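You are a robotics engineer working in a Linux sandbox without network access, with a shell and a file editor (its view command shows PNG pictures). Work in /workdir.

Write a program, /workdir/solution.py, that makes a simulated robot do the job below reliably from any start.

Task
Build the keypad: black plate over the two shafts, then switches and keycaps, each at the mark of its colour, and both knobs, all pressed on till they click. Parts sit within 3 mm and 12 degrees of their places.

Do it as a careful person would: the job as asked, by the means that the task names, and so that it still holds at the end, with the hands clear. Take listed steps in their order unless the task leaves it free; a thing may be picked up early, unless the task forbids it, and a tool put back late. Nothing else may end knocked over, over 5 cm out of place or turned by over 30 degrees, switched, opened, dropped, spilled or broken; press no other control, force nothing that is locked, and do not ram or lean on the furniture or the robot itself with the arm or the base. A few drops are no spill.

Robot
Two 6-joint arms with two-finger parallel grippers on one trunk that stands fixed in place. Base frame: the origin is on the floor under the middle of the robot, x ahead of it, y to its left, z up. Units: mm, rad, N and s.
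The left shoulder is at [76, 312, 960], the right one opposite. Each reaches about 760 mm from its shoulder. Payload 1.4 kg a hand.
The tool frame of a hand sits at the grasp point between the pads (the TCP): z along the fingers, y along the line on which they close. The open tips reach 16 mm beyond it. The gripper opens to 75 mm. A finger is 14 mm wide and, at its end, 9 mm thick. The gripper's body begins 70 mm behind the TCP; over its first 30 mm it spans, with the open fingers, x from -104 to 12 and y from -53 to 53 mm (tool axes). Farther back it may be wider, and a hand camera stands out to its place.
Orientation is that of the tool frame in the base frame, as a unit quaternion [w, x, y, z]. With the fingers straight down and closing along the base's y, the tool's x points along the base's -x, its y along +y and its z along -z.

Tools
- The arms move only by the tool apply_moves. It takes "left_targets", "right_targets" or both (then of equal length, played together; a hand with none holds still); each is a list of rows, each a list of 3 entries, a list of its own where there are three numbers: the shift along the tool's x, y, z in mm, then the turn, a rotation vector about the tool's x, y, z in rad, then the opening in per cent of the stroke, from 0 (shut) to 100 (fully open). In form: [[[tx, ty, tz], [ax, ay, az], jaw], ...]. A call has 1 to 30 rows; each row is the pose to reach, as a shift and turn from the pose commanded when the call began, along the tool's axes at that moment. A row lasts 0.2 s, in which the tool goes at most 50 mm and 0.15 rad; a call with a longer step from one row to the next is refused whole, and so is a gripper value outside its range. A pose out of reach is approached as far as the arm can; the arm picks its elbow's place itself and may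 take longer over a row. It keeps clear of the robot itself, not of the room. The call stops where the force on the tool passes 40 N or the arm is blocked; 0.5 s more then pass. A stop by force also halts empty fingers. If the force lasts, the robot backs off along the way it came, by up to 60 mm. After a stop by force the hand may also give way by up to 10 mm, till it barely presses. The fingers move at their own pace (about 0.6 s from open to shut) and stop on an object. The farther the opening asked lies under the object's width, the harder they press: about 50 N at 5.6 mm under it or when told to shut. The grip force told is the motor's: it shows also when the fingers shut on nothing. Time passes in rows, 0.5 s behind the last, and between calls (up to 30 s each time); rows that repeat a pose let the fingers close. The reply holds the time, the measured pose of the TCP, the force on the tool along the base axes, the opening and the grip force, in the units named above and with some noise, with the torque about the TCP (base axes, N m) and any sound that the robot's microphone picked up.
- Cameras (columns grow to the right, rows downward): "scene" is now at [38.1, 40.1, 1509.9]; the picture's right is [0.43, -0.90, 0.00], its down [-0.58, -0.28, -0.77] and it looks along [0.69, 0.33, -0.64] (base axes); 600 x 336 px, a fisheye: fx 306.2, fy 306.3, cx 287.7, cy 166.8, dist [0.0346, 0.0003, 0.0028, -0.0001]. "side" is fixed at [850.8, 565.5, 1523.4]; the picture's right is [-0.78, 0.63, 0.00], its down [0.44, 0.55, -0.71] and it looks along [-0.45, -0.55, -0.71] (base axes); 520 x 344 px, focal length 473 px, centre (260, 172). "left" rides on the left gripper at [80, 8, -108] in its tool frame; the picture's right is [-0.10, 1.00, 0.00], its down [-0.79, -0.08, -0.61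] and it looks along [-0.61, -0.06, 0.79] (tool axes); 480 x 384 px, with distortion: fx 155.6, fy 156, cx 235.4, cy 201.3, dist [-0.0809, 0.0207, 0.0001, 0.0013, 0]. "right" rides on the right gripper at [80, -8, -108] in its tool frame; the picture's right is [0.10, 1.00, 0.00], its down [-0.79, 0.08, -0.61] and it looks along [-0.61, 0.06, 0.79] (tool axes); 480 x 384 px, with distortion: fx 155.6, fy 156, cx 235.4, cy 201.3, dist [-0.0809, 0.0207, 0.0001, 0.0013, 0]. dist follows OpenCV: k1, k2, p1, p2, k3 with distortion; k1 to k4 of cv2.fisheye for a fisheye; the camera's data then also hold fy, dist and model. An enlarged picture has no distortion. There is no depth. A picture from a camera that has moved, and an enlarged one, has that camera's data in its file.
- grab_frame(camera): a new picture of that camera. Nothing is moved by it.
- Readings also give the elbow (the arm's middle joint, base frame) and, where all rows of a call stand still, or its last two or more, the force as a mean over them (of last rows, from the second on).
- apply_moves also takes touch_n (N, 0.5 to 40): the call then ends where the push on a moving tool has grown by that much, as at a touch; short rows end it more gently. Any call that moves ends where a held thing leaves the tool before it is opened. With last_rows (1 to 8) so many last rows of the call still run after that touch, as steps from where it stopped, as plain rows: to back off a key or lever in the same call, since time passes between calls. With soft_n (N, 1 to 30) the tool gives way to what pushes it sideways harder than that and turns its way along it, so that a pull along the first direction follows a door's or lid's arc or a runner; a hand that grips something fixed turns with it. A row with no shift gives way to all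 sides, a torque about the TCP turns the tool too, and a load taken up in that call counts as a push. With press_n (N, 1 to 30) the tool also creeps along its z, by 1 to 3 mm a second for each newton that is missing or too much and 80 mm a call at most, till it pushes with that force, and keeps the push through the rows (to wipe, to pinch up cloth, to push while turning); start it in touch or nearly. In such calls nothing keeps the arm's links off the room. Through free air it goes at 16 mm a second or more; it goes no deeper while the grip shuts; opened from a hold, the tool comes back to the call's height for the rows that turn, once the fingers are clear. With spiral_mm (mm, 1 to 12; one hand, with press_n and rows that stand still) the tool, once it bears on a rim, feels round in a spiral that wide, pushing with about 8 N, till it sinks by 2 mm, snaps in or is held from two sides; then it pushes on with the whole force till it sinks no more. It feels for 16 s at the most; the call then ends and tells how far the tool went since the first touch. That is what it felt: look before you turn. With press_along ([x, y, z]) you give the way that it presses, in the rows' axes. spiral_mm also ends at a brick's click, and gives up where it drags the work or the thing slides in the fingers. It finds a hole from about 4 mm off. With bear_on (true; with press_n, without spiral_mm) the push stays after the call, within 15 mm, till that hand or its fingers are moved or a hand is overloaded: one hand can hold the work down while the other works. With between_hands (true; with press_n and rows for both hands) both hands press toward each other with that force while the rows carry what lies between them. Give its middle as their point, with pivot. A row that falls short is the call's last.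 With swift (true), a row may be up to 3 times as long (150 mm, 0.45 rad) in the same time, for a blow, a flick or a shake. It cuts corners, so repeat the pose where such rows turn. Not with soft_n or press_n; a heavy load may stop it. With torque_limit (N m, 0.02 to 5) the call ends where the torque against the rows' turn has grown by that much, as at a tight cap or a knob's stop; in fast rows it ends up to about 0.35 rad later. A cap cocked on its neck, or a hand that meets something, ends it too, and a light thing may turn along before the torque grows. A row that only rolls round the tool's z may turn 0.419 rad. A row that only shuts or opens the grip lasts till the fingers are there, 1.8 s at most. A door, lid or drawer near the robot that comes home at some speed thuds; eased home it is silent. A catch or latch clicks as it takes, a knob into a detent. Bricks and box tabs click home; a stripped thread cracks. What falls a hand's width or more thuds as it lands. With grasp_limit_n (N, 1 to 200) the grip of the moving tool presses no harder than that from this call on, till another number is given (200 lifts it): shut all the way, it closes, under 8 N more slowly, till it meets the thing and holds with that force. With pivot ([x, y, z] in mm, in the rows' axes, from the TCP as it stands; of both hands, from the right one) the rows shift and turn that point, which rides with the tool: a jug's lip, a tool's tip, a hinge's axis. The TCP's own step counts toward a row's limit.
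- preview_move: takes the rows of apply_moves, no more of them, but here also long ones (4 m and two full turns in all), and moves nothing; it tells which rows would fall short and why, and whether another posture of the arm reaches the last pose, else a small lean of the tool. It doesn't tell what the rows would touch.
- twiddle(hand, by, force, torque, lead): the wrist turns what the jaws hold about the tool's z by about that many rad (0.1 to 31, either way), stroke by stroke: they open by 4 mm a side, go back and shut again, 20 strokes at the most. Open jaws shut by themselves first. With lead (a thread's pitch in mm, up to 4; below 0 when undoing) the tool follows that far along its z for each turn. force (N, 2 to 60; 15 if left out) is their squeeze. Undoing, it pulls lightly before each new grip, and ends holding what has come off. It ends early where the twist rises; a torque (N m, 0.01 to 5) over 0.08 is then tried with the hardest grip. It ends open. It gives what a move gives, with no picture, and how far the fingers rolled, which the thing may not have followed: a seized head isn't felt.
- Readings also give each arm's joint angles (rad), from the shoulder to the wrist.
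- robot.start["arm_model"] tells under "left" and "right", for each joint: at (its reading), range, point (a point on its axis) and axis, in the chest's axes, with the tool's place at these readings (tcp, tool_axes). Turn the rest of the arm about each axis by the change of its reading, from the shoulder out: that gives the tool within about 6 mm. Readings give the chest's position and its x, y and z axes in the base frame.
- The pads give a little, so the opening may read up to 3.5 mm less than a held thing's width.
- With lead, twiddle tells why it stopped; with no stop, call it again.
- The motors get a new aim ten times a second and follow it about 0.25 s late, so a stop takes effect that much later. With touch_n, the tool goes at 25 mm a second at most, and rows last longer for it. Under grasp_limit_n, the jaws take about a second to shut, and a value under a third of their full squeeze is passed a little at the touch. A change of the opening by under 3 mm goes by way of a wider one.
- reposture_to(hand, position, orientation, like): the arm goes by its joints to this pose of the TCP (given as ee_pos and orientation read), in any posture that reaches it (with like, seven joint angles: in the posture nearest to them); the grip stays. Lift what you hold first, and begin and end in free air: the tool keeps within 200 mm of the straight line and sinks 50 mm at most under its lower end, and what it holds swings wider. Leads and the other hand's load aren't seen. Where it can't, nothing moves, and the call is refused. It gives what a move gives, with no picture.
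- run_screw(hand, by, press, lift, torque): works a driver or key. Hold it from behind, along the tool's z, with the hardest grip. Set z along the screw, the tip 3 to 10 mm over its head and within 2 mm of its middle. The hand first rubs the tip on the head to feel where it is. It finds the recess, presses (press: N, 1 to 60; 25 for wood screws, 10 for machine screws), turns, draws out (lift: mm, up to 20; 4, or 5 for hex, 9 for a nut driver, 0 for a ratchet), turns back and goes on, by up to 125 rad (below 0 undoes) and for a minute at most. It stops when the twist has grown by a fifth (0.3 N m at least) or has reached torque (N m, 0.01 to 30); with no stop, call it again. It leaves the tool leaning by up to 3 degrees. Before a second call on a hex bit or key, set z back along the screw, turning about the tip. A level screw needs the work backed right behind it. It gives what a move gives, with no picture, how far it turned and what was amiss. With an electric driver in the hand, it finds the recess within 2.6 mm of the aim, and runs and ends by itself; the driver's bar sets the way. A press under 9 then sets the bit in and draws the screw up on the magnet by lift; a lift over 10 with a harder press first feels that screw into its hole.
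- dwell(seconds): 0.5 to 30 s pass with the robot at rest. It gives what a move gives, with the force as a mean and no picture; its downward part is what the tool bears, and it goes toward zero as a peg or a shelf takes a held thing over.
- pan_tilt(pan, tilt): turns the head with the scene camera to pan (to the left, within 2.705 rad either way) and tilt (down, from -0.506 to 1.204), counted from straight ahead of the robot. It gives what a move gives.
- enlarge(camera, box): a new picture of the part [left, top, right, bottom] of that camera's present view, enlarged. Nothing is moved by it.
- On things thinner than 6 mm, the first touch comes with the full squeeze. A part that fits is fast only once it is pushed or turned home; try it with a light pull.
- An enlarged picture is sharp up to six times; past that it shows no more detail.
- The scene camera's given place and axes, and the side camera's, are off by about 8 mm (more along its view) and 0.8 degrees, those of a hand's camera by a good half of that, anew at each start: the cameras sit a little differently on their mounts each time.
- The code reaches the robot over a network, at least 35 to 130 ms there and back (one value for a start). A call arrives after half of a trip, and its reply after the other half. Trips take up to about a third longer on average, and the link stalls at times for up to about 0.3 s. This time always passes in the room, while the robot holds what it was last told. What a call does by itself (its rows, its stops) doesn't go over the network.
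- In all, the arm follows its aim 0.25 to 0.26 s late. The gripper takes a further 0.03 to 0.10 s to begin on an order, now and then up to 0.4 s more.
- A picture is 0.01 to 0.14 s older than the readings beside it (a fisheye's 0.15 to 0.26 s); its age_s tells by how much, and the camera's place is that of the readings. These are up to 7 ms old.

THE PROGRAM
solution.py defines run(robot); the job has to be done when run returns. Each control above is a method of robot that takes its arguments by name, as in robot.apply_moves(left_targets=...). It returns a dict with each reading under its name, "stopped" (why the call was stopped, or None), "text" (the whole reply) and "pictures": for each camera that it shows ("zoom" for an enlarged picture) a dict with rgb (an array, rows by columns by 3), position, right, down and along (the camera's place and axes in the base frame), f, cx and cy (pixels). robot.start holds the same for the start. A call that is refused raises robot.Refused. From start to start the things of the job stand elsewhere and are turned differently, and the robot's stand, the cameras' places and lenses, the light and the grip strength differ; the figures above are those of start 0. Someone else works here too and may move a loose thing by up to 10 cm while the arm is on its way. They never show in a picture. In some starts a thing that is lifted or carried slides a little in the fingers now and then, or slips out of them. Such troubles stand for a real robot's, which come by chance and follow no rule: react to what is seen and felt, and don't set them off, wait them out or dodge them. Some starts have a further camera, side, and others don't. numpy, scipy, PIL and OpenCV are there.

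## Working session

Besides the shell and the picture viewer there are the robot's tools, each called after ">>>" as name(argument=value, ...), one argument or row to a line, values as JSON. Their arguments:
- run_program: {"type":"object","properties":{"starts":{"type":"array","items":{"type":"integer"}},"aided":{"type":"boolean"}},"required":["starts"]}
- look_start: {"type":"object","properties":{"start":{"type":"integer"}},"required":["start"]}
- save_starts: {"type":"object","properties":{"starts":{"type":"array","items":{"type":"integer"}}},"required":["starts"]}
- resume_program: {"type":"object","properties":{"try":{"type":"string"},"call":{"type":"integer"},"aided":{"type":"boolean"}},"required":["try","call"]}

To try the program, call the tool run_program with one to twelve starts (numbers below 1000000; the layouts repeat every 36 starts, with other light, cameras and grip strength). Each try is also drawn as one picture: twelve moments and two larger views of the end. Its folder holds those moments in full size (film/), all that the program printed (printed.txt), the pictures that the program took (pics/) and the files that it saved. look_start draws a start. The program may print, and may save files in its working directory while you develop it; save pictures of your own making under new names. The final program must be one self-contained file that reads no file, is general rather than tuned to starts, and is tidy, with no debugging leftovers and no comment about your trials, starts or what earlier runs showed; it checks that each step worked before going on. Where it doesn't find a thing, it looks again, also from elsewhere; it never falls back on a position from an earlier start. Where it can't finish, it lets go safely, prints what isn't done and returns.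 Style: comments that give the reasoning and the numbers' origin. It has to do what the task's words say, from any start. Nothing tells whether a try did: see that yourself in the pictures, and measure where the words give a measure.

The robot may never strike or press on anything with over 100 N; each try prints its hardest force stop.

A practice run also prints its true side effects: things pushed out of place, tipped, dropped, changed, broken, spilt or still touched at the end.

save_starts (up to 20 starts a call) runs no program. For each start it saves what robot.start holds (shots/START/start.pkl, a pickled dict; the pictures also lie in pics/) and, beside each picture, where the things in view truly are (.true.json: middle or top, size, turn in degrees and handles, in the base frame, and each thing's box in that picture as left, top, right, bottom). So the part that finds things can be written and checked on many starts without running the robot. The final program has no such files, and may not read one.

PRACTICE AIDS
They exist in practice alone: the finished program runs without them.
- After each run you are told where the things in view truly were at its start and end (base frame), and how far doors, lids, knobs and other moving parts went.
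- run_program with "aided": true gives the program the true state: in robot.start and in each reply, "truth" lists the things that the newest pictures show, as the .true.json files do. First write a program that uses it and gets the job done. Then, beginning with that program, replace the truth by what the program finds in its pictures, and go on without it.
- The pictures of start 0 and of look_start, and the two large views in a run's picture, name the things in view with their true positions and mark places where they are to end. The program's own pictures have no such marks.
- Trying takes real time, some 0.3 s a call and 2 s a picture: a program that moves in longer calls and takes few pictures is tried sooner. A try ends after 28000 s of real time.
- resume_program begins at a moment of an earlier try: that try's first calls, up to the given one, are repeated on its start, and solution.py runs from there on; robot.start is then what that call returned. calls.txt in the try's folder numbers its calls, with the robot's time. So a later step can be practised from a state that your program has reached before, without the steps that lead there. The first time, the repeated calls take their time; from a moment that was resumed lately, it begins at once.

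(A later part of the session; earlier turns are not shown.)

```bash
cd /workdir && cat src/h_work.py | sed -n 1,330p
```

```text
# ------------------------------------------------------------------ the work

def surround(shape, pose, margin):
    return carry(pose, box_corners(shape.corners.min(0) - margin, shape.corners.max(0) + margin))


class Load:
    """A part in a hand."""

    def __init__(self, arm, part, held):
        self.arm, self.part = arm, part
        # Its pose in the tool frame: as last seen, and as it was gripped.
        self.held = self.gripped = held
        self.clicks = arm.clicks

    @property
    def pose(self):
        return self.arm.pose @ self.held

    @property
    def clicked(self):
        return self.arm.clicks > self.clicks

    @property
    def lost(self):
        # The pads give by up to 3.5 mm.
        return self.arm.opening < self.part.width - 4

    def hand_for(self, pose):
        return pose @ inverse(self.held)

    def offsets(self, place):
        """Of the part's middle, or of the plate's two holes, from where they belong."""
        points = [(x, 0, 0) for x in (SHAFT_X if self.part.kind == "plate" else (0,))]
        return carry(self.pose, points) - carry(place, points)

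    def stands(self, higher):
        """It is known to be this much higher than it was seen, so it is that much nearer the camera."""
        sight = (self.pose @ shift(z=self.part.middle) - self.arm.pose @ self.arm.mount)[:3, 3]
        self.held = self.gripped = inverse(self.arm.pose) @ shift(*sight * higher / sight[2]) @ self.pose
        log("  bias", sight * higher / sight[2])  # DBG

    def astray(self, place):
        return np.linalg.norm(self.offsets(place)[:, :2], axis=1).max()


class Builder:
    def __init__(self, robot):
        self.robot = robot
        self.arms = [Arm(robot, "left"), Arm(robot, "right")]
        self.bench = None
        self.head_error = np.eye(4)
        self.stale = True
        self.busy = set(self.arms)
        self.load = None
        self.failures = []

    # -------------------------------------------------------------- getting about

    def park(self, arm):
        """Out to the side and high, where it hides nothing and is in no one's way."""
        if arm in self.busy:
            goal = hand_pose((135, 580 * arm.side, arm.root[2] + 90), 75 * DEG * arm.side, 5 * DEG)
            self.travel(arm, goal)
            self.busy.remove(arm)

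    def travel(self, arm, goal, jaw=None):
        """Up, across and down. Across it goes with the TCP 95 mm over the table, which clears
        the case and the clutter, or higher where one end or the robot's beam calls for it."""
        for other in self.arms:
            if other is not arm and self.bench:
                self.park(other)
        self.busy.add(arm)
        start, goal = arm.pose, arm.within_reach(goal)
        height = max(start[2, 3], goal[2, 3], self.bench.level + 95 if self.bench else 0)
        points = hand_points(arm.STROKE)
        if self.load and self.load.arm is arm:
            points = np.vstack([points, carry(self.load.held, self.load.part.shape.corners)])
        while True:
            rise, fall = (arm.within_reach(shift(z=height - pose[2, 3]) @ pose) for pose in (start, goal))
            across = arm.swing(rise, fall)
            if min(box_distance(carry(pose, points), *BEAM).min() for pose in across) > 15:
                break
            height += 20
        if height > start[2, 3] + 5:
            arm.line(rise, 20)
        if not any(arm.follow([*arm.swing(arm.pose, fall), fall], jaw) for _ in range(3)):
            raise Setback(f"the {arm.hand} arm does not get across")
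        if height > goal[2, 3] + 5:
            arm.line(goal, 25)

    # -------------------------------------------------------------- looking

    def overview(self, pan):
        for arm in self.arms:
            self.park(arm)
        # At this tilt the picture holds all that the arms can reach; six boxes tile that part.
        call = self.arms[0].call
        call(self.robot.pan_tilt, pan=pan, tilt=1.1)
        view = join([call(self.robot.enlarge, camera="scene", box=[x, y, x + 160, y + 120])["pictures"]["zoom"]
                     for y in (40, 165) for x in (48, 208, 368)])
        view.pose = self.head_error @ view.pose
        return view

    def vantages(self):
        """Views from the hands: back at the foot of the beam, which the head cannot see, and then farther out."""
        middle = self.bench.case[1, 3] if self.bench else 0
        height = self.bench.level + 160 if self.bench else self.arms[0].root[2] - 40
        for x, tilt in ((290, -20), (420, 0)):
            for y in sorted((-500, -300, -100, 100, 300, 500), key=lambda y: (y * middle < 0, abs(y - middle))):
                arm = self.arms[y < 0]
                self.travel(arm, hand_pose((x, y, height), 0, tilt * DEG), Arm.STROKE)
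                yield arm, arm.look(carry(arm.pose, box_corners((-80, -150, 170), (150, 150, 170))))

    def begin(self):
        """Finds the case, and through it the table's height and the errors of head and arm."""
        orders = list(itertools.permutations(COLOURS))
        # A table's top lies some 200 mm under the shoulders; the marks' spacing tells just where.
        guess = self.arms[0].root[2] - 200
        for pan in (0.0, 0.5, -0.5):
            view = self.overview(pan)
            if found := find_case(view, guess, orders):
                break
        else:
            view = None
            found = next(filter(None, (find_case(sight, guess, orders, [arm.fingers()], lean=0.1)
                                       for arm, sight in self.vantages())), None)
        if not found:
            raise Setback("the case is nowhere to be seen")
        bench = self.bench = Bench(*found)
        seen = bench.case
        self.calibrate(min(self.arms, key=lambda arm: np.linalg.norm(arm.root - seen[:3, 3])), 15)
        bench.level = bench.case[2, 3] - CASE_HEIGHT
        # The head's picture is off by up to 3 cm; if by more, the case has been moved since.
        if view and distance(seen, bench.case) < 35:
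            self.head_error = bench.case @ inverse(seen)
            view.pose = self.head_error @ view.pose
            self.survey(view)

    def survey(self, view=None):
        bench = self.bench
        view = view or self.overview(0.0)
        found = find_case(view, bench.case[2, 3], [bench.order], fitted=bench.placed)
        if found:
            view.balance(view.colour_cast(found[0], []))
            if distance(found[0], bench.case) > 10:
                bench.case = upright((*found[0][:2, 3], bench.case[2, 3]), yaw_of(found[0]))
        loose = [part for part in bench.parts if not part.placed and not (self.load and self.load.part is part)]
        for part in loose:
            part.pose = None
        bench.identify(view, loose, [], 0.3)
        bench.map_clutter(view)
        self.stale = False
        show_map(bench, view)  # DBG

    def find(self, part):
        views = self.vantages()
        while part.pose is None:
            arm, view = next(views, (None, None))
            if not view:
                raise Setback(f"the {part.name} is nowhere to be seen")
            self.bench.identify(view, [part], [arm.fingers()], 0.55)

    def in_the_way(self, arm):
        carried = [(self.load.part.shape, self.load.pose)] if self.load else []
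        return [arm.fingers(), *carried]

    def see_case(self, arm, lean=0.015):
        """Measures the case from the hand as it stands, and returns the view."""
        bench = self.bench
        shape, guess = case_shape(bench.order), level_off(bench.case)
        others = self.in_the_way(arm) + bench.scenery()[1:]
        for margin in (12 if arm.calibrated else 35, 120, 12):
            view = arm.look(surround(shape, guess, margin))
            if margin < 100:
                pose, share = fit_case(view, bench.order, guess, others, lean)
                log("case", pv(pose), share, sketch(view, shape, pose, others), dump("case", view, shape, guess, others))  # DBG
                if share > (0.6 if arm.calibrated and distance(pose, guess) < 6 else 0.8):
                    bench.case = pose
                    return view
            found = find_case(view, guess[2, 3], [bench.order], self.in_the_way(arm), bench.placed, lean)
            log("case lost", found and pv(found[0]))  # DBG
            if found:
                guess = level_off(found[0])
        raise Setback("the case is not where it was")

    def see_part(self, arm, part, guess, spread, reaches, others):
        view = arm.look(surround(part.shape, guess, 5))
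        others = [arm.fingers(), *others]
        pose, share = track(part.shape, guess, [view], others, spread, reaches)
        log("part", part.name, pv(pose), "moved", pv(inverse(guess) @ pose), share, sketch(view, part.shape, pose, others), dump(part.name, view, part.shape, guess, others))  # DBG
        return pose, share, view

    # -------------------------------------------------------------- calibration

    def calibrate(self, arm, doubt):
        """The camera sits some 5 mm off its given place, and the wrist's joints read up to 6 degrees
        wrong. The fingertips show the first. The case shows the second: it stands level, and in one
        place (known to doubt mm), from whichever side it is seen."""
        bench, known = self.bench, level_off(self.bench.case)
        middle = carry(known, (0, -7, 0))
        outward = unit((middle - arm.root) * (1, 1, 0))
        sights, casts, tips = [], [], (0, np.eye(4))
        for turned, tilt in ((0, 10), (0, 38), (-60, 10), (60, 10), (-30, 35), (30, 35)):
            heading = np.arctan2(outward[1], outward[0]) + turned * DEG
            poses = (hand_pose(middle + (90 + 0.5 * back) * UP - back * outward, heading, tilt * DEG)
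                     for back in range(0, 400, 20))
            pose = next((pose for pose in poses if arm.strain(pose) < 1), None)
            if pose is None or unit(carry(inverse(pose @ arm.mount), middle))[2] < np.cos(42 * DEG):
                continue
            self.travel(arm, pose, Arm.STROKE)
            if tips[0] < 0.95:
                tips = max(tips, arm.see_fingertips(), key=lambda fit: fit[0])
                arm.mount = tips[1] if tips[0] > 0.6 else arm.mount
            try:
                view = self.see_case(arm, 0.1)
            except Setback:
                continue
            sights.append((arm.read, inverse(view.pose) @ bench.case))
            casts.append(arm.gains * view.colour_cast(bench.case, [arm.fingers(), *bench.scenery()]))
            arm.gains = np.median(casts, axis=0)
            bench.case, tweak, misfit = arm.fit_offsets(sights, known, doubt)
        if not sights or tips[0] < 0.6 or misfit > 5:
            arm.offsets, bench.case = np.zeros(6), known
            raise Setback(f"the {arm.hand} arm's views of the case do not agree")
        arm.mount = tweak @ arm.mount
        way = arm.zeroing(arm.offsets)
        log("zeroing", way, "gains", arm.gains, "known", (known - shift(*way) @ bench.case)[:3, 3])  # DBG
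        # Two arms still disagree by some mm on where the case is, so the second goes by the first.
        if any(other.calibrated for other in self.arms) and distance(shift(*way) @ bench.case, known) < 12:
            way = (known - bench.case)[:3, 3]
        arm.displace(way)
        bench.case = shift(*way) @ bench.case
        log("displace", way, bench.case[:3, 3])  # DBG
        arm.calibrated = True

    # -------------------------------------------------------------- taking a part

    def spot(self, arm, part):
        """Finds the part from above: where it was, or else anywhere within 12 cm of that."""
        bench = self.bench
        others = [arm.fingers(), *bench.scenery(part)]
        for margin in (30, 120):
            view = arm.look(surround(part.shape, part.pose, margin))
            seen = [(share - distance(pose, part.pose) / 400, pose)
                    for share, pose in bench.sightings(view, part, others) if share > 0.55 and distance(pose, part.pose) < 130
                    and all(distance(pose, other) > 13 for _, other in bench.scenery(part)[1:] if part.kind != "plate")]
            if seen:
                pose = max(seen, key=lambda sighting: sighting[0])[1]
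                log("spot", part.name, pv(pose), "off", pose[:3, 3] - part.pose[:3, 3], [round(s[0], 2) for s in seen], sketch(view, part.shape, pose, others, sc=1))  # DBG
                return part.nearest(level_off(pose), part.pose), view
            log("not spotted", part.name, [(round(q, 2), pv(T)) for q, T in bench.sightings(view, part, others)], sketch(view, part.shape, part.pose, others, sc=1))  # DBG
        bench.mistakes.append((part.name, part.pose))
        raise Setback(f"the {part.name} is not where it was seen")

    def take(self, arm, part, hand):
        """Takes the part with the hand so placed; False if the part turns out to be elsewhere."""
        part.pose = part.nearest(part.pose, turn("z", heading_of(hand)))
        grip = inverse(part.pose) @ hand
        across = abs(carry(inverse(grip), part.shape.corners)[:, 1])
        opening = (part.width if part.kind == "knob" else 2 * across.max()) + TAKE_GAP
        self.travel(arm, shift(z=65) @ hand, opening)
        pose, above = self.spot(arm, part)
        moved = distance(pose, part.pose) > 15 or abs(yaw_of(inverse(pose) @ part.pose)) > 15 * DEG
        part.pose = pose
        if moved or arm.strain(pose @ grip) == np.inf or not arm.allowed(pose @ grip, opening):
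            return False
        self.straddle(arm, part, grip, above)
        arm.grip(0)
        if not part.width - 4 < arm.opening < opening - TAKE_GAP + 2.5:
            arm.grip(opening)
            raise Setback(f"the fingers missed the {part.name}")
        # Closing, they push the part to the middle, and turn it square if it nearly was.
        nip = shift(grip[0, 3] * (part.kind == "plate"), 0, part.middle)
        held = inverse(arm.pose) @ part.pose @ nip
        askew = wrap(np.arctan2(-held[1, 0], held[1, 1]), 2 * np.pi / part.turns)
        held = shift(y=-held[1, 3]) @ held @ turn("z", askew * (abs(askew) < SKEW / 2)) @ inverse(nip)
        self.load, part.pose = Load(arm, part, held), None
        log("held0", pv(held))  # DBG
        return True

    def straddle(self, arm, part, grip, above):
        """Lowers the open fingers round the part, in stages with a look after each: the arm misses
        its aim by a few per cent of a move."""
        spotted = part.pose

        def standing_on(level):
            point = above.at_height(carry(spotted, (0, 0, part.middle)), level + part.middle)
            return upright(point - part.middle * UP, yaw_of(spotted))

        def error(guess, spread):
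            others, eye = self.bench.scenery(part), (arm.pose @ arm.mount)[:3, 3]
            # Behind the case it may be hidden; then the last sight of it has to do.
            if in_sight(carry(part.pose, part.shape.corners), eye, others).mean() > 0.35:
                pose, share, _ = self.see_part(arm, part, guess, (0.01, 0.01, 0.1, *spread), (5, 3, 1.5, 0.6), others)
                plain = in_sight(surround(part.shape, part.pose, 2), eye, others).mean() > 0.7
                if plain and share < 0.3:
                    raise Setback(f"the {part.name} was lost from sight")
                if plain or share > 0.65 and distance(pose, part.pose) < 4:
                    part.pose = part.nearest(level_off(pose), part.pose)
            log("  take error", (inverse(upright(arm.pose[:3, 3], yaw_of(arm.pose))) @ part.pose @ grip)[:3, 3])  # DBG
            return (inverse(upright(arm.pose[:3, 3], yaw_of(arm.pose))) @ part.pose @ grip)[:3, 3]

        # Keycaps and knobs mirror the wood, so that their size tells their distance to 4 mm only.
        # The fingertips feel for the table, on which the line of sight then places them.
        by_touch = part.kind in ("keycap", "knob")
        guess, spread = spotted, (3, 3, 3)
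        if spotted[2, 3] < self.bench.level + (10 if by_touch else -8):
            part.pose = guess = standing_on(self.bench.level)
            spread = (3, 3, 1)
        for height in (22, 15, 15):
            arm.line(arm.within_reach(shift(z=height) @ part.pose @ grip, 4), 10)
            if abs(error(guess, spread)[1]) < 2.5:
                break
        if by_touch:
            arm.line(arm.within_reach(shift(z=4 - part.low) @ part.pose @ grip, 4), 5)
            touch = arm.feel(shift(z=-part.low) @ part.pose @ grip)
            level = carry(touch, [(PAD_HALF, 0, PAD_END), (-PAD_HALF, 0, PAD_END)])[:, 2].min()
            log("  felt", level, "seen", spotted[2, 3], "bench", self.bench.level)  # DBG
            part.pose = guess = standing_on(level)
            spread = (1.5, 1.5, 0.2)
        # A switch must be held clear of the plate that it sinks into; a knob is high enough for more.
        bounds = np.array([1.8, 2.0, {"keycap": 1.5, "knob": 2.5}.get(part.kind, 1.0)])
        for attempt in range(7):
            if attempt == 3:
                # The joints may be stuck against so small a correction.
                arm.line(arm.within_reach(shift(z=10) @ part.pose @ grip, 4), 5)
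            if attempt or part.kind != "keycap":
```

```bash
cd /workdir && cat src/h_work.py | sed -n 330,640p
```

```text
            if attempt or part.kind != "keycap":
                arm.line(arm.within_reach(part.pose @ grip, 4), 5)
            if (abs(error(guess, spread)) < bounds * min(1 + 0.25 * attempt, 2)).all():
                return
        raise Setback(f"the fingers do not get round the {part.name}")

    def see_load(self):
        """Measures the part in the fingers. Its distance is known best from how it was gripped,
        unless it has slid."""
        load = self.load
        arm, part = load.arm, load.part
        if load.lost:
            raise Setback(f"the {part.name} slipped out")
        roll, play = {"plate": (0.1, 1.5), "switch": (0.01, 1.5), "keycap": (0.01, 0.5), "knob": (0.01, 0.5)}[part.kind]
        guess, others = arm.pose @ load.gripped, self.bench.scenery()
        pose, share, view = self.see_part(arm, part, guess, (roll, 0.03, 0.02, 1.5, 0.5, play), (2.5, 1.2, 0.6), others)
        moved = to_vector(inverse(guess) @ pose)
        if share < 0.5 or np.linalg.norm(moved[3:]) > 2.5 or abs(moved[1]) > 4 * DEG:
            # Between the pads it can only shift and pitch. A knob's top tells little of its distance.
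            spread = (roll, 0.1, 0.02, 2, 0.5, 0.5 if part.kind == "knob" else 2)
            nip = carry(inverse(load.gripped), (0, 0, PAD_END - 4))[0]
            starts = [guess @ shift(nip + x) @ turn("y", pitch * DEG) @ shift(-nip)
                      for x in (-5, 0, 5) for pitch in (-14, -7, 0, 7, 14)]
            slid, better = max((track(part.shape, start, [view], [arm.fingers(), *others], spread, (4, 2, 1, 0.6))
                                for start in starts), key=lambda fit: fit[1])
            log("  slid?", pv(inverse(pose) @ slid), better)  # DBG
            if better > max(share + 0.05, 0.7) and TILTS[0] < tilt_of(inverse(slid) @ arm.pose) < TILTS[-2]:
                pose, share, load.gripped = slid, better, inverse(arm.pose) @ slid
        if share < 0.45:
            raise Setback(f"the {part.name} sits badly in the fingers")
        load.held = inverse(arm.pose) @ pose

    def let_go(self, gap):
        arm, part = self.load.arm, self.load.part
        part.pose = level_off(self.load.pose)
        arm.grip(arm.opening + gap + 1)
        self.load = None
        arm.line(arm.within_reach(shift(z=35) @ arm.pose), 10)

    def put_down(self):
        arm, part = self.load.arm, self.load.part
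        cost, hand = Planner(self.bench, self.arms, part, self.failures).lay_down(arm, self.load.held)
        if cost == np.inf:
            raise Setback(f"there is no free place for the {part.name}")
        self.travel(arm, shift(z=25) @ hand)
        arm.line(shift(z=6) @ hand, 8)
        arm.feel(hand)
        self.let_go(TAKE_GAP)

    # -------------------------------------------------------------- fitting a part

    def bring(self, seat):
        """Carries the held part over its seat, and after the case if that has been moved."""
        load, bench = self.load, self.bench
        arm, part = load.arm, load.part
        for _ in range(3):
            before = bench.case
            self.travel(arm, load.hand_for(shift(z=part.entry + 32) @ before @ seat))
            try:
                self.see_case(arm)
                if distance(bench.case, before) < 12:
                    return seat
                self.stale = True
            except Setback:
                self.survey()
            planner = Planner(bench, self.arms, part, self.failures)
            cost, seat = planner.seat_for(arm, inverse(load.held))
            if cost > planner.best_seat(*planner.best_fitter())[0] + RELAY:
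                raise Setback(f"the case has been moved, and the {part.name} needs another grip")
        raise Setback("the case cannot be made out from the hand")

    def see_seat(self, seat):
        """The held part's seat in the base frame. A switch goes by its hole in the plate, which
        has 1 mm of play."""
        arm, bench = self.load.arm, self.bench
        view = self.see_case(arm)
        if self.load.part.kind != "switch":
            return bench.case @ seat
        others = [*self.in_the_way(arm), *bench.fitted()[1:]]
        plate, share = track(bench.plate.shape, bench.case, [view], others,
                             (0.001, 0.001, 0.01, 0.7, 0.7, 0.05), (2, 1, 0.6))
        log("  plate", pv(inverse(bench.case) @ plate), share)  # DBG
        if share < 0.4 and len(bench.placed) == 1:
            bench.plate.home = False
            raise Setback("the plate has been moved")
        return (plate if share > 0.5 else bench.case) @ seat

    def hover(self, seat, place, rim, heights, bound):
        """Steers the held part to just over the rim of its seat, looking after each move.
        Gives the seat's pose, or None if the part is not in line with it."""
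        load = self.load
        for attempt in range(4):
            for height in heights:
                load.arm.line(load.hand_for(shift(z=rim + height) @ place), 4)
                place = self.see_seat(seat)
                log("  MISS", load.part.name, pv(shift(z=-rim) @ inverse(place) @ load.pose))  # DBG
                # Already in: pulling it out again might lift the case.
                if load.clicked or load.offsets(place)[:, 2].max() < rim - 2.5:
                    return place
            if load.astray(place) < bound * (1 + 0.3 * attempt):
                return place
        return None

    def try_seat(self, seat, rim, heights, bound):
        """Lines the part up and dabs it at its seat till it goes in. Gives how high over it it stays."""
        load = self.load
        place = self.hover(seat, self.see_seat(seat), rim, heights, bound)
        if place is None:
            return np.inf
        # Half of the error that is left is chance, so half is corrected.
        lead = (load.pose - place)[:2, 3] / 2
        for dab in range(4):
            # 3 N is enough for the part to go in, and too little to wrench it if it has missed.
            # It lifts off again only when the aim is 15 mm over the rim.
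            if not load.clicked:
                load.arm.press(load.hand_for(shift(*lead, -2) @ place), 3, dab and rim + 17)
            if load.clicked:
                self.see_case(load.arm); log("  ON", load.part.name, pv(inverse(self.bench.case @ seat) @ load.pose))  # DBG
                return 0.0
            place = self.see_seat(seat)
            log("  TOUCH", load.part.name, pv(inverse(place) @ load.pose))  # DBG
            high = (load.pose - place)[2, 3]
            if abs(high - rim) > min(rim / 2, load.part.sunk) or load.astray(place) > 6:
                break
            if load.part.kind == "knob":
                # The shaft under it tells its height, and so its distance, better than its looks.
                load.stands(0.75 * (rim - high))
            # Friction makes one dab land within 0.5 mm of the last, so the miss can be led.
            lead -= 0.8 * (load.pose - place)[:2, 3]
        return high

    def insert(self, seat):
        """Brings the held part to its seat and pushes it on; lets go only once it is on."""
        load, bench = self.load, self.bench
        arm, part = load.arm, load.part
        seat = self.bring(seat)
        # One camera is least sure along its line of sight, so later tries aim nearer and farther.
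        for ahead in (0, 0, 1.2, -1.2, 2.4, -2.4):
            arm.line(load.hand_for(shift(z=part.entry + 14) @ bench.case @ seat), 8)
            self.see_load()
            # Fingertips that stand out under the plate meet the case before it does.
            floor = -min(0, carry(inverse(load.held), hand_points(arm.opening))[:, 2].min()) * (part.kind == "plate")
            high = self.try_seat(seat @ shift(ahead), part.entry, (7, 2.5), 1.2)
            if high > part.entry - part.sunk + floor / 2:
                continue
            if part.kind == "plate":
                # On the shafts it has 2 mm of play, but over their collars, 4.5 mm high, only 1.
                for _ in range(4):
                    if high > floor + 2.5 or high > 2.5 and load.astray(bench.case @ seat) > 0.9:
                        high = self.try_seat(seat, max(COLLAR, floor), (2,), 0.7)
            else:
                # The catches take up to 10 N, and the joints' friction may eat 5.
                for force in (10, 16):
                    if not load.clicked:
                        arm.press(load.hand_for(shift(z=-2) @ bench.case @ seat), force)
                        self.see_case(arm); log("  ON2", part.name, pv(inverse(bench.case @ seat) @ load.pose), load.clicked)  # DBG
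                if part.kind == "keycap" and not load.clicked:
                    # So it is not over the stem but on it, 3 mm high.
                    load.stands(np.clip(3 - high, 0, 3))
                    continue
            return self.leave()
        raise Setback(f"the {part.name} does not go on")

    @property
    def unheard(self):
        """How many clicks are missing: each part but the plate clicks once as it catches."""
        placed = sum(part.kind != "plate" for part in self.bench.placed)
        return max(0, placed - sum(arm.clicks for arm in self.arms))

    def leave(self):
        """Lets go of the part in its seat. It is home if it has clicked and is seen there."""
        arm, part = self.load.arm, self.load.part
        arm.ease()
        part.placed = True
        # Between two keycaps there is room for a finger and 1 mm more.
        narrow = part.kind == "keycap" and abs(arm.pose[:3, 1] @ self.bench.case[:3, 0]) > 0.7
        self.let_go(LEAVE_GAP - 1.9 * narrow)
        part.home = part.kind != "plate" and not self.unheard and self.see_seated(arm, part) is not None

    def see_seated(self, arm, part):
        """How high the part's top stands over where it belongs; None if it is not there at all."""
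        bench = self.bench
        self.see_case(arm)
        place, others = bench.case @ part.seat, bench.scenery(part)
        pose, share, view = self.see_part(arm, part, place, (0.02, 0.02, 0.02, 1, 1, 2), (5, 3, 1.5, 0.6), others)
        error, bare = inverse(place) @ pose, False
        if part.kind == "keycap":
            # A bare switch has the same colour and much of the same outline, so that is tried too.
            switch = bench.switch_under(part)
            others = [arm.fingers(), *(other for other in others if other[0] is not switch.shape)]
            bare = track(switch.shape, bench.case @ switch.seat, [view], others,
                         (0.02, 0.02, 0.02, 1, 1, 1), (1.5, 0.6))[1] > 0.7
        log("  CHECK", part.name, pv(error), share, bare, self.unheard, true_of(part))  # DBG
        if share < 0.35 or bare or np.hypot(*error[:2, 3]) > 3.5:
            return None
        return carry(error, part.shape.corners)[:, 2].max() - part.top

    def finish(self, part):
        """Presses on a part in its seat with shut fingers, till no click is missing."""
        bench = self.bench
        arm, hand = Planner(bench, [arm for arm in self.arms if arm.calibrated], part, self.failures).best_presser()
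        log("plan press", part.name, arm.hand, tilt_of(hand) / DEG, heading_of(hand) / DEG)  # DBG
        relative = inverse(level_off(bench.case)) @ hand
        self.travel(arm, shift(z=30) @ hand, 0)
        # A catch takes up to 13 N as read, and the joints' friction may hide as much as 5 N.
        for force in (10, None) if part.kind == "plate" else (13, 22, None):
            high = self.see_seated(arm, part)
            if high is None:
                part.placed, part.pose = False, None
                raise Setback(f"the {part.name} is not in its place")
            part.home = part.kind != "plate" and not self.unheard
            if part.home or not force:
                break
            hand = shift(z=max(high - 1, 0)) @ level_off(bench.case) @ relative
            arm.line(shift(z=8) @ hand, 8)
            arm.line(shift(z=3) @ hand, 3)
            arm.press(shift(z=-2) @ hand, force)
            arm.ease()
            arm.line(arm.within_reach(shift(z=30) @ hand), 10)
        # The plate has no catch: it is home if it lies flat now. So is a part whose click went unheard.
        part.home = part.home or high < 2.5
        if not part.home:
            raise Setback(f"the {part.name} stands proud of its seat")

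    # -------------------------------------------------------------- the whole job

    def fit(self, part):
        if self.stale or part.pose is None and not part.placed:
            self.survey()
        if part.placed:
            return self.finish(part)
        self.find(part)
        for _ in range(8):
            arm, hand, seat = Planner(self.bench, self.arms, part, self.failures).plan()
            if not arm.calibrated:
                self.calibrate(arm, 5)
            elif self.take(arm, part, hand):
                if seat is not None:
                    return self.insert(seat)
                self.put_down()
        raise Setback(f"the {part.name} does not come within reach")

    def recover(self):
        """Empties a hand that a setback has left holding something."""
        load = self.load
        if not load:
            return
        if load.lost:
            self.load = None
        elif load.clicked:
            self.leave()
        else:
            self.survey()
            self.put_down()

    def ready(self, part):
        """Whether what lies under the part is on."""
        if part.kind == "keycap":
            return self.bench.switch_under(part).home
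        return part.kind == "plate" or self.bench.plate.home

    def attempt(self, step, *arguments):
        """Runs a step. After a setback the table has to be looked at anew, and the hand's pose
        is one to avoid."""
        try:
            step(*arguments)
            return True
        except Setback as setback:
            log("SETBACK", str(setback))  # DBG
            print(f"Setback: {setback}.")
            self.stale = True
            self.failures += [(arm, arm.pose) for arm in self.busy]
            return False

    def fit_all(self):
        """Takes the parts in their order, and gives each six tries."""
        tries = dict.fromkeys(self.bench.parts, 6)
        while part := next((part for part in tries if tries[part] and not part.home and self.ready(part)), None):
            tries[part] -= 1
            if self.attempt(self.recover) and not part.home:
                self.attempt(self.fit, part)

    def build(self):
        if any(self.attempt(self.begin) for _ in range(3)):
            self.fit_all()
            # If a click is missing, something may have come loose. A push on a keycap goes
            # through to its switch.
            for part in self.bench.placed:
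                part.home &= not (self.unheard and part.kind in ("keycap", "knob"))
            self.fit_all()

    def wind_up(self):
        """Leaves the hands empty and clear of the work, and tells what is not done."""
        if not any(self.attempt(self.recover) for _ in range(3)) and self.load:
            self.attempt(self.let_go, TAKE_GAP)
        for arm in self.arms:
            any(self.attempt(self.park, arm) for _ in range(2))
        left = [part.name for part in self.bench.parts if not part.home] if self.bench else ["all of the keypad"]
        print(f"Not done: {', '.join(left)}." if left else "The keypad is built.")


def run(robot):
    builder = Builder(robot)
    builder.build()
    builder.wind_up()
```

```bash
cd /workdir && cat src/g_plan.py src/f_bench.py
```

```text
# ------------------------------------------------------------------ choosing arm and grip

# The fingers lean forward to reach far. Beyond 54 degrees the camera would meet the table,
# and at -30 the gripper's body comes as near to it.
TILTS = np.array([-30, -20, -10, 0, 8, 15, 22, 28, 33, 38, 42, 46, 49, 52, 54]) * DEG
# The fingers open this much wider than a part to take it, and to let it go in its seat.
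TAKE_GAP, LEAVE_GAP = 9.0, 4.0
# The cost of putting a part down and taking it again, against 1 for a lean of 38 degrees.
RELAY = 2.5
# Friction holds a part in pads that are this far from square to it.
LEAN, SKEW = 10 * DEG, 20 * DEG


@functools.cache
def hand_points(opening):
    """Points over the fingers, the gripper's body and the camera, in the tool frame."""
    sections = ((PAD_END, -7, 9), (8, -7, 9), (0, -14, 9), (-15, -26, 9), (-32, -47, 14), (-49, -68, 21))
    fingers = [(x, side * (opening / 2 + out), z) for z, back, thick in sections
               for x in np.linspace(back, PAD_HALF, 3) for out in (0, thick) for side in (-1, 1)]
    body = itertools.product(np.linspace(-104, 12, 5), np.linspace(-53, 53, 5), (-70, -100))
    return np.array([*fingers, *body, *box_corners((69, -19, -119), (91, 19, -97))])


class Grip:
    """A way to hold a standing part: the hand's pose in its frame, heading along its x.
    With skew or lean the pads are not square to its sides."""

    def __init__(self, part, tilt, along=0.0, skew=0.0, lean=0.0):
        # The pads' lowest corner lies behind the part's axis by so much that the patch which they
        # cover is centred on it. Leaning, they go lower, so that both bear.
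        hand = hand_pose((0, 0, 0), 0, tilt)
        side = PAD_HALF if tilt >= 0 else -PAD_HALF
        corner = np.array([-side * ramp(abs(tilt), 45 * DEG, 0), 0, part.low])
        self.pose = (shift(along, 0, -part.width / 2 * abs(np.sin(lean))) @ turn("z", skew) @ turn("x", lean)
                     @ shift(*corner - carry(hand, (side, 0, PAD_END))) @ hand)
        self.opening = part.width * (np.cos(skew) + abs(np.sin(skew))) + TAKE_GAP
        self.cost = 1.5 * (skew != 0) + 1.5 * (lean != 0) + abs(along) / 40


class Planner:
    """Weighs the ways to get one part to its seat."""

    def __init__(self, bench, arms, part, failures):
        self.bench, self.arms, self.part, self.failures = bench, arms, part, failures
        self.boxes = bench.boxes(part)
        self.best_seat = functools.cache(lambda arm, grip: self.seat_for(arm, grip.pose))
        # The plate can also be held toward its ends, which may be all that a hand can get at.
        ways = itertools.product((0, -45, 45, -80, 80), (0, -LEAN, LEAN)) if part.kind == "plate" else [(0, 0)]
        self.grips = [Grip(part, tilt, along, lean=lean) for along, lean in ways for tilt in TILTS]

    def cost(self, arm, hand, opening, boxes, load=np.zeros((0, 3))):
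        cost = max(arm.strain(hand), arm.strain(shift(z=15) @ hand))
        if cost == np.inf:
            return cost
        room = self.bench.room(np.vstack([carry(hand, hand_points(opening)), load]), boxes).min()
        # The camera has to see the part too. Behind a low thing it does so on the way down, at least.
        sight = carry(hand, np.linspace((0, 0, 10), arm.mount[:3, 3], 12)[2:])
        hidden = ramp(self.bench.room(sight, boxes).min(), 3, -5) + 3 * ramp(box_distance(sight, *BEAM).min(), 8, -4)
        tried = sum(other is arm and distance(hand, pose) < 25 and np.trace(inverse(pose) @ hand) > 3.9
                    for other, pose in self.failures)
        return (cost + ((tilt_of(hand) - 12 * DEG) / (26 * DEG)) ** 2 + 2 * hidden + 1.5 * tried
                + ramp(room, 6, 1) + 2 * max(0, 1 - room))

    def seat_for(self, arm, grip):
        """The cheapest pose for the part at its seat, with the hand so placed on it: (cost, seat)."""
        part, case = self.part, self.bench.case
        # Here the fingertips are meant to come close to the case and the plate.
        boxes = [box for box in self.boxes if box[2][0] < 80 or box is BEAM]
        boxes.append((case, CASE_LOW, np.subtract(CASE_HIGH, (0, 0, 8))))
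        # The flatter the hand, the flatter the camera's view of the case.
        flat = 6 * ramp(tilt_of(grip), 28 * DEG, 46 * DEG)
        seats = [(0, seat) for seat in part.turned(part.seat)]
        if part.kind == "plate":
            # Its holes are 4 mm wider than the shafts, so it also goes on with one edge raised.
            seats += [(1.5, seat @ shift(z=5) @ turn("x", side * LEAN)) for _, seat in seats for side in (-1, 1)]
        best = (np.inf, None)
        for extra, seat in seats:
            hand = case @ seat @ grip
            cost = extra + flat + self.cost(arm, hand, part.width + LEAVE_GAP, boxes)
            if cost < best[0]:
                # The case is measured best with its marks in sight.
                others = [(finger_shape(part.width), hand), (part.shape, case @ seat), *self.bench.fitted()]
                marks = carry(case, [(x, MARK_Y, 0) for x in SOCKET_X])
                cost += 1 - in_sight(marks, (hand @ arm.mount)[:3, 3], others).mean()
                best = min(best, (cost, seat), key=lambda option: option[0])
        return best

    def best_fitter(self):
        """The arm and the grip that suit the seat best."""
        return min(itertools.product(self.arms, self.grips[:len(TILTS)]), key=lambda way: self.best_seat(*way)[0])

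    def best_presser(self):
        """The arm and its pose with shut fingers on the middle of the seated part's top."""
        top = carry(self.bench.case @ self.part.seat, (0, 0, self.part.top))
        ways = []
        for arm, turned, tilt in itertools.product(self.arms, (0, -30, 30, -60, 60), TILTS):
            hand = hand_pose((0, 0, 0), np.arctan2(*(top - arm.root)[1::-1]) + turned * DEG, tilt)
            # It is the pads' lowest edge that bears.
            edge = np.copysign(PAD_HALF - 2, tilt) * ramp(abs(tilt), 0, 8 * DEG)
            hand[:3, 3] = top - carry(hand, (edge, 0, PAD_END))
            ways.append((self.cost(arm, hand, 0, self.boxes) + abs(turned) / 200, arm, hand))
        cost, arm, hand = min(ways, key=lambda way: way[0])
        if cost == np.inf:
            raise Setback(f"the seat of the {self.part.name} is out of reach")
        return arm, hand

    def grasps(self, pose, grips):
        """(cost, arm, grip, hand) for the ways to take the part from this pose, the cheapest first."""
        ways = [(arm, grip, turned @ grip.pose) for arm in self.arms for grip in grips for turned in self.part.turned(pose)]
        ways = [(grip.cost + self.cost(arm, hand, grip.opening, self.boxes), arm, grip, hand) for arm, grip, hand in ways]
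        return sorted((way for way in ways if way[0] < np.inf), key=lambda way: way[0])

    def first_allowed(self, ways):
        """The cheapest of these ways; near the beam, the robot has the last word."""
        for way in sorted(ways, key=lambda way: way[0])[:40]:
            cost, arm, grip, hand = way
            if cost < np.inf and arm.allowed(hand, grip.opening):
                return way
        return np.inf, None, None, None

    def to_seat(self, grasps):
        return [(cost + self.best_seat(arm, grip)[0], arm, grip, hand) for cost, arm, grip, hand in grasps]

    def lay_down(self, arm, held):
        """The best pose in which to put the held part on the table: (cost, hand)."""
        part = self.part
        if part.kind == "plate" and self.bench.rest is not None:
            hands = [pose @ inverse(held) for pose in part.turned(self.bench.rest)]
            return min(((self.cost(arm, hand, part.width + TAKE_GAP, self.boxes), hand) for hand in hands),
                       key=lambda option: option[0])
        fitter, _ = self.best_fitter()
        # Both hands work best some 350 mm from their shoulders.
        spots = self.bench.free_spots(part, lambda spot: max(abs(np.hypot(*(spot - other.root)[:2]) - 350)
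                                                             for other in (arm, fitter)))
        best = (np.inf, None)
        for spot in spots[:6]:
            ahead = np.arctan2(*(spot - arm.root)[1::-1])
            poses = [upright(spot, ahead + turned * DEG) for turned in range(-180, 180, 15)]
            costs = [self.cost(arm, pose @ inverse(held), part.width + TAKE_GAP, self.boxes,
                               carry(pose, part.shape.edges[0][::4])) for pose in poses]
            for index in np.argsort(costs)[:1 if part.kind == "knob" else 4]:
                if costs[index] + 0.5 < best[0]:
                    onward = self.to_seat(self.grasps(poses[index], self.grips))
                    cost = costs[index] + min((way[0] for way in onward), default=np.inf)
                    best = min(best, (cost, poses[index] @ inverse(held)), key=lambda option: option[0])
        return best

    def plan(self):
        """The arm, its pose on the part, and the seat; or no seat, where the part is to be
        put down elsewhere first."""
        part = self.part
        grasps = self.grasps(part.pose, self.grips)
        cost, arm, grip, hand = self.first_allowed(self.to_seat(grasps))
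        # The plate has no better place to lie than its rest.
        if cost > RELAY and part.kind != "plate":
            if part.turns == 4:
                grasps += self.grasps(part.pose, [Grip(part, tilt, skew=skew) for tilt in TILTS for skew in (-SKEW, SKEW)])
            first, helper, _, grasp = self.first_allowed(grasps)
            if cost > first + RELAY and cost > first + RELAY + self.lay_down(helper, inverse(grasp) @ part.pose)[0]:
                log("plan relay", part.name, helper.hand, tilt_of(grasp) / DEG, first, "direct", cost)  # DBG
                return helper, grasp, None
        if cost == np.inf:
            raise Setback(f"no hand can bring the {part.name} to its seat")
        log("plan", part.name, arm.hand, tilt_of(hand) / DEG, cost, "seat", self.best_seat(arm, grip)[0], pv(self.best_seat(arm, grip)[1]), grip.pose[0, 3], grip.cost)  # DBG
        return arm, hand, self.best_seat(arm, grip)[1]


# ------------------------------------------------------------------ what is known of the table

# The beam that carries the arms. A hand comes from above, so it counts down to the floor.
BEAM = np.eye(4), (-200, -436, 0), (163, 436, 863)
BEAM_SHAPE = Shape().block(box_corners(*BEAM[1:]), "body")
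BEAM_SHAPE.made = ("beam_shape", ())  # DBG
# Unknown things near the work, such as folded glasses, are taken to be this high.
CLUTTER_HEIGHT = 42.0
REST_HEIGHT = 12.0


def box_distance(points, pose, low, high):
    local = carry(inverse(pose), points)
    beyond = np.maximum(low - local, local - high)
    return np.linalg.norm(beyond.clip(0), axis=-1) + beyond.max(-1).clip(None, 0)


class Bench:
    """The case, the parts, and whatever else the hands must keep clear of."""

    def __init__(self, case, order):
        self.case, self.order = level_off(case), order
        self.level = case[2, 3] - CASE_HEIGHT
        self.parts = keypad_parts(order)
        self.plate = self.parts[0]
        self.rest = None
        self.ground = np.zeros((0, 2), np.float32)
        self.mistakes = []
        self.clutter = None

    def switch_under(self, keycap):
        return next(part for part in self.parts if part.name == f"{keycap.paint} switch")

    @property
    def placed(self):
        return [part for part in self.parts if part.placed]

    def fitted(self, without=None):
        return [(part.shape, self.case @ part.seat) for part in self.placed if part is not without]

    def scenery(self, without=None):
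        """The shapes that may hide something, with their poses."""
        loose = [(part.shape, part.pose) for part in self.parts
                 if not part.placed and part.pose is not None and part is not without]
        return [(case_shape(self.order), self.case), *self.fitted(without), *loose, (BEAM_SHAPE, BEAM[0])]

    def boxes(self, without=None):
        boxes = [BEAM, (self.case, CASE_LOW, CASE_HIGH)]
        boxes += [(self.case, (x - 4, -4, 0), (x + 4, 4, 16)) for x in SHAFT_X]
        boxes += [(pose, shape.corners.min(0), shape.corners.max(0)) for shape, pose in self.scenery(without)[1:-1]]
        if self.rest is not None:
            # The plate's rest is two bars, joined by a low one.
            boxes += [(self.rest, (x - 5, -24, -REST_HEIGHT), (x + 5, 24, 0)) for x in (-60, 60)]
            boxes += [(self.rest, (-60, -6, -REST_HEIGHT), (60, 6, -8))]
        return boxes

    def room(self, points, boxes):
        """How far each point is from the nearest thing."""
        gaps = np.min([box_distance(points, *box) for box in boxes], axis=0)
        if self.clutter is None:
            return gaps
        view, spaces = self.clutter
        feet = np.c_[points[:, :2], np.full(len(points), self.level)]
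        columns, rows = view.pixels(feet).astype(int).clip(0, view.size - 1).T
        return np.minimum(gaps, np.maximum(spaces[rows, columns], points[:, 2] - self.level - CLUTTER_HEIGHT))

    def map_clutter(self, view):
        """Whatever is neither wood nor a known thing. Glare pales the wood and shade darkens it,
        but only other things are both paler and darker."""
        hue, saturation, value = cv2.cvtColor(view.rgb / 255, cv2.COLOR_RGB2HSV).transpose(2, 0, 1)
        mask = ((saturation < 0.45) | (abs(hue - 26) > 16)
                | (saturation < 0.72) & (value < 0.6 * np.median(value))).astype(np.uint8)
        for pose, low, high in self.boxes():
            corners = carry(pose, box_corners(np.subtract(low, 7), np.add(high, 7)))
            cv2.fillConvexPoly(mask, cv2.convexHull(view.pixels(corners).astype(np.int32)), 0)
        mask = cv2.morphologyEx(mask, cv2.MORPH_OPEN, np.ones((3, 3)))
        millimetres = (view.eye[2] - self.level) / view.focal
        self.clutter = view, cv2.distanceTransform(1 - mask, cv2.DIST_L2, 3) * millimetres - 2

    def sightings(self, view, part, others):
        """Where in the view the part may be: (score, pose)."""
        # The marks and the parts already fitted have the same paints.
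        taken = [carry(self.case, (x, MARK_Y, 0)) for x in SOCKET_X]
        taken += [carry(self.case @ other.seat, (0, 0, other.middle)) for other in self.placed]
        taken += [carry(self.case, (x, 0, 0)) for x in SOCKET_X]
        found = []
        for blob in patches_of(view, part, self.level):
            if distance(blob, self.case) > 550 or any(
                    np.linalg.norm(view.at_height(blob[:3, 3], point[2]) - point) < 7 for point in taken):
                continue
            local = carry(inverse(self.case), view.at_height(blob[:3, 3], self.case[2, 3] + part.middle))
            if (local[:2] > CASE_LOW[:2]).all() and (local[:2] < CASE_HIGH[:2]).all():
                level, play = self.case[2, 3] + 2, 5
            elif part.kind == "plate":
                level, play = self.level + REST_HEIGHT / 2, 8
            else:
                level, play = self.level, 3
            pose, share = recognise(view, part, blob, level, others, play)
            # The parts are laid out round the case; a look-alike far off is less likely one.
            found.append((share - 0.5 * ramp(distance(pose, self.case), 350, 550), pose))
        return found

    def identify(self, view, parts, others, least):
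        """Gives each of these parts the best place that no other part has. A place counts less
        for each time that the hand did not find the part there."""
        seen = {part.name: self.sightings(view, part, others) for part in parts}
        claims = [(score - 0.15 * sum(name == part.name and distance(pose, place) < 20 for name, place in self.mistakes),
                   part, pose) for part in parts for score, pose in seen[part.name]]
        for score, part, pose in sorted(claims, key=lambda claim: -claim[0]):
            if score > least and part.pose is None and all(
                    other.placed or other.pose is None or distance(other.pose, pose) > 13 for other in self.parts):
                part.pose = pose
                log("found", part.name, pv(pose), score)  # DBG
        if self.rest is None and self.plate.pose is not None and not self.plate.placed:
            self.rest = level_off(self.plate.pose)
        # The table is convex, so it is known to reach as far as any of the things has stood.
        places = [self.case, *(part.pose for part in parts if part.pose is not None
                               and distance(part.pose, self.case) < 400)]
        self.ground = np.vstack([self.ground, [pose[:2, 3] for pose in places]]).astype(np.float32)

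    def free_spots(self, part, rank):
        """Places on the table with room for the part and the fingers, the lowest in rank first."""
        hull = cv2.convexHull(self.ground)
        low, high = self.ground.min(0), self.ground.max(0)
        grid = [(x, y, self.level) for x in np.arange(low[0], high[0], 10) for y in np.arange(low[1], high[1], 10)
                if cv2.pointPolygonTest(hull, (float(x), float(y)), True) > -10]
        grid = np.array(grid).reshape(-1, 3)
        room = self.room(grid + 5 * UP, self.boxes(part))
        spots = []
        for index in np.argsort([rank(point) + 6 * max(0, 50 - gap) for point, gap in zip(grid, room)]):
            if room[index] > 28 and box_distance(grid[index], *BEAM) > 110 and all(np.linalg.norm(grid[index] - spot) > 45 for spot in spots):
                spots.append(grid[index])
        return spots
```

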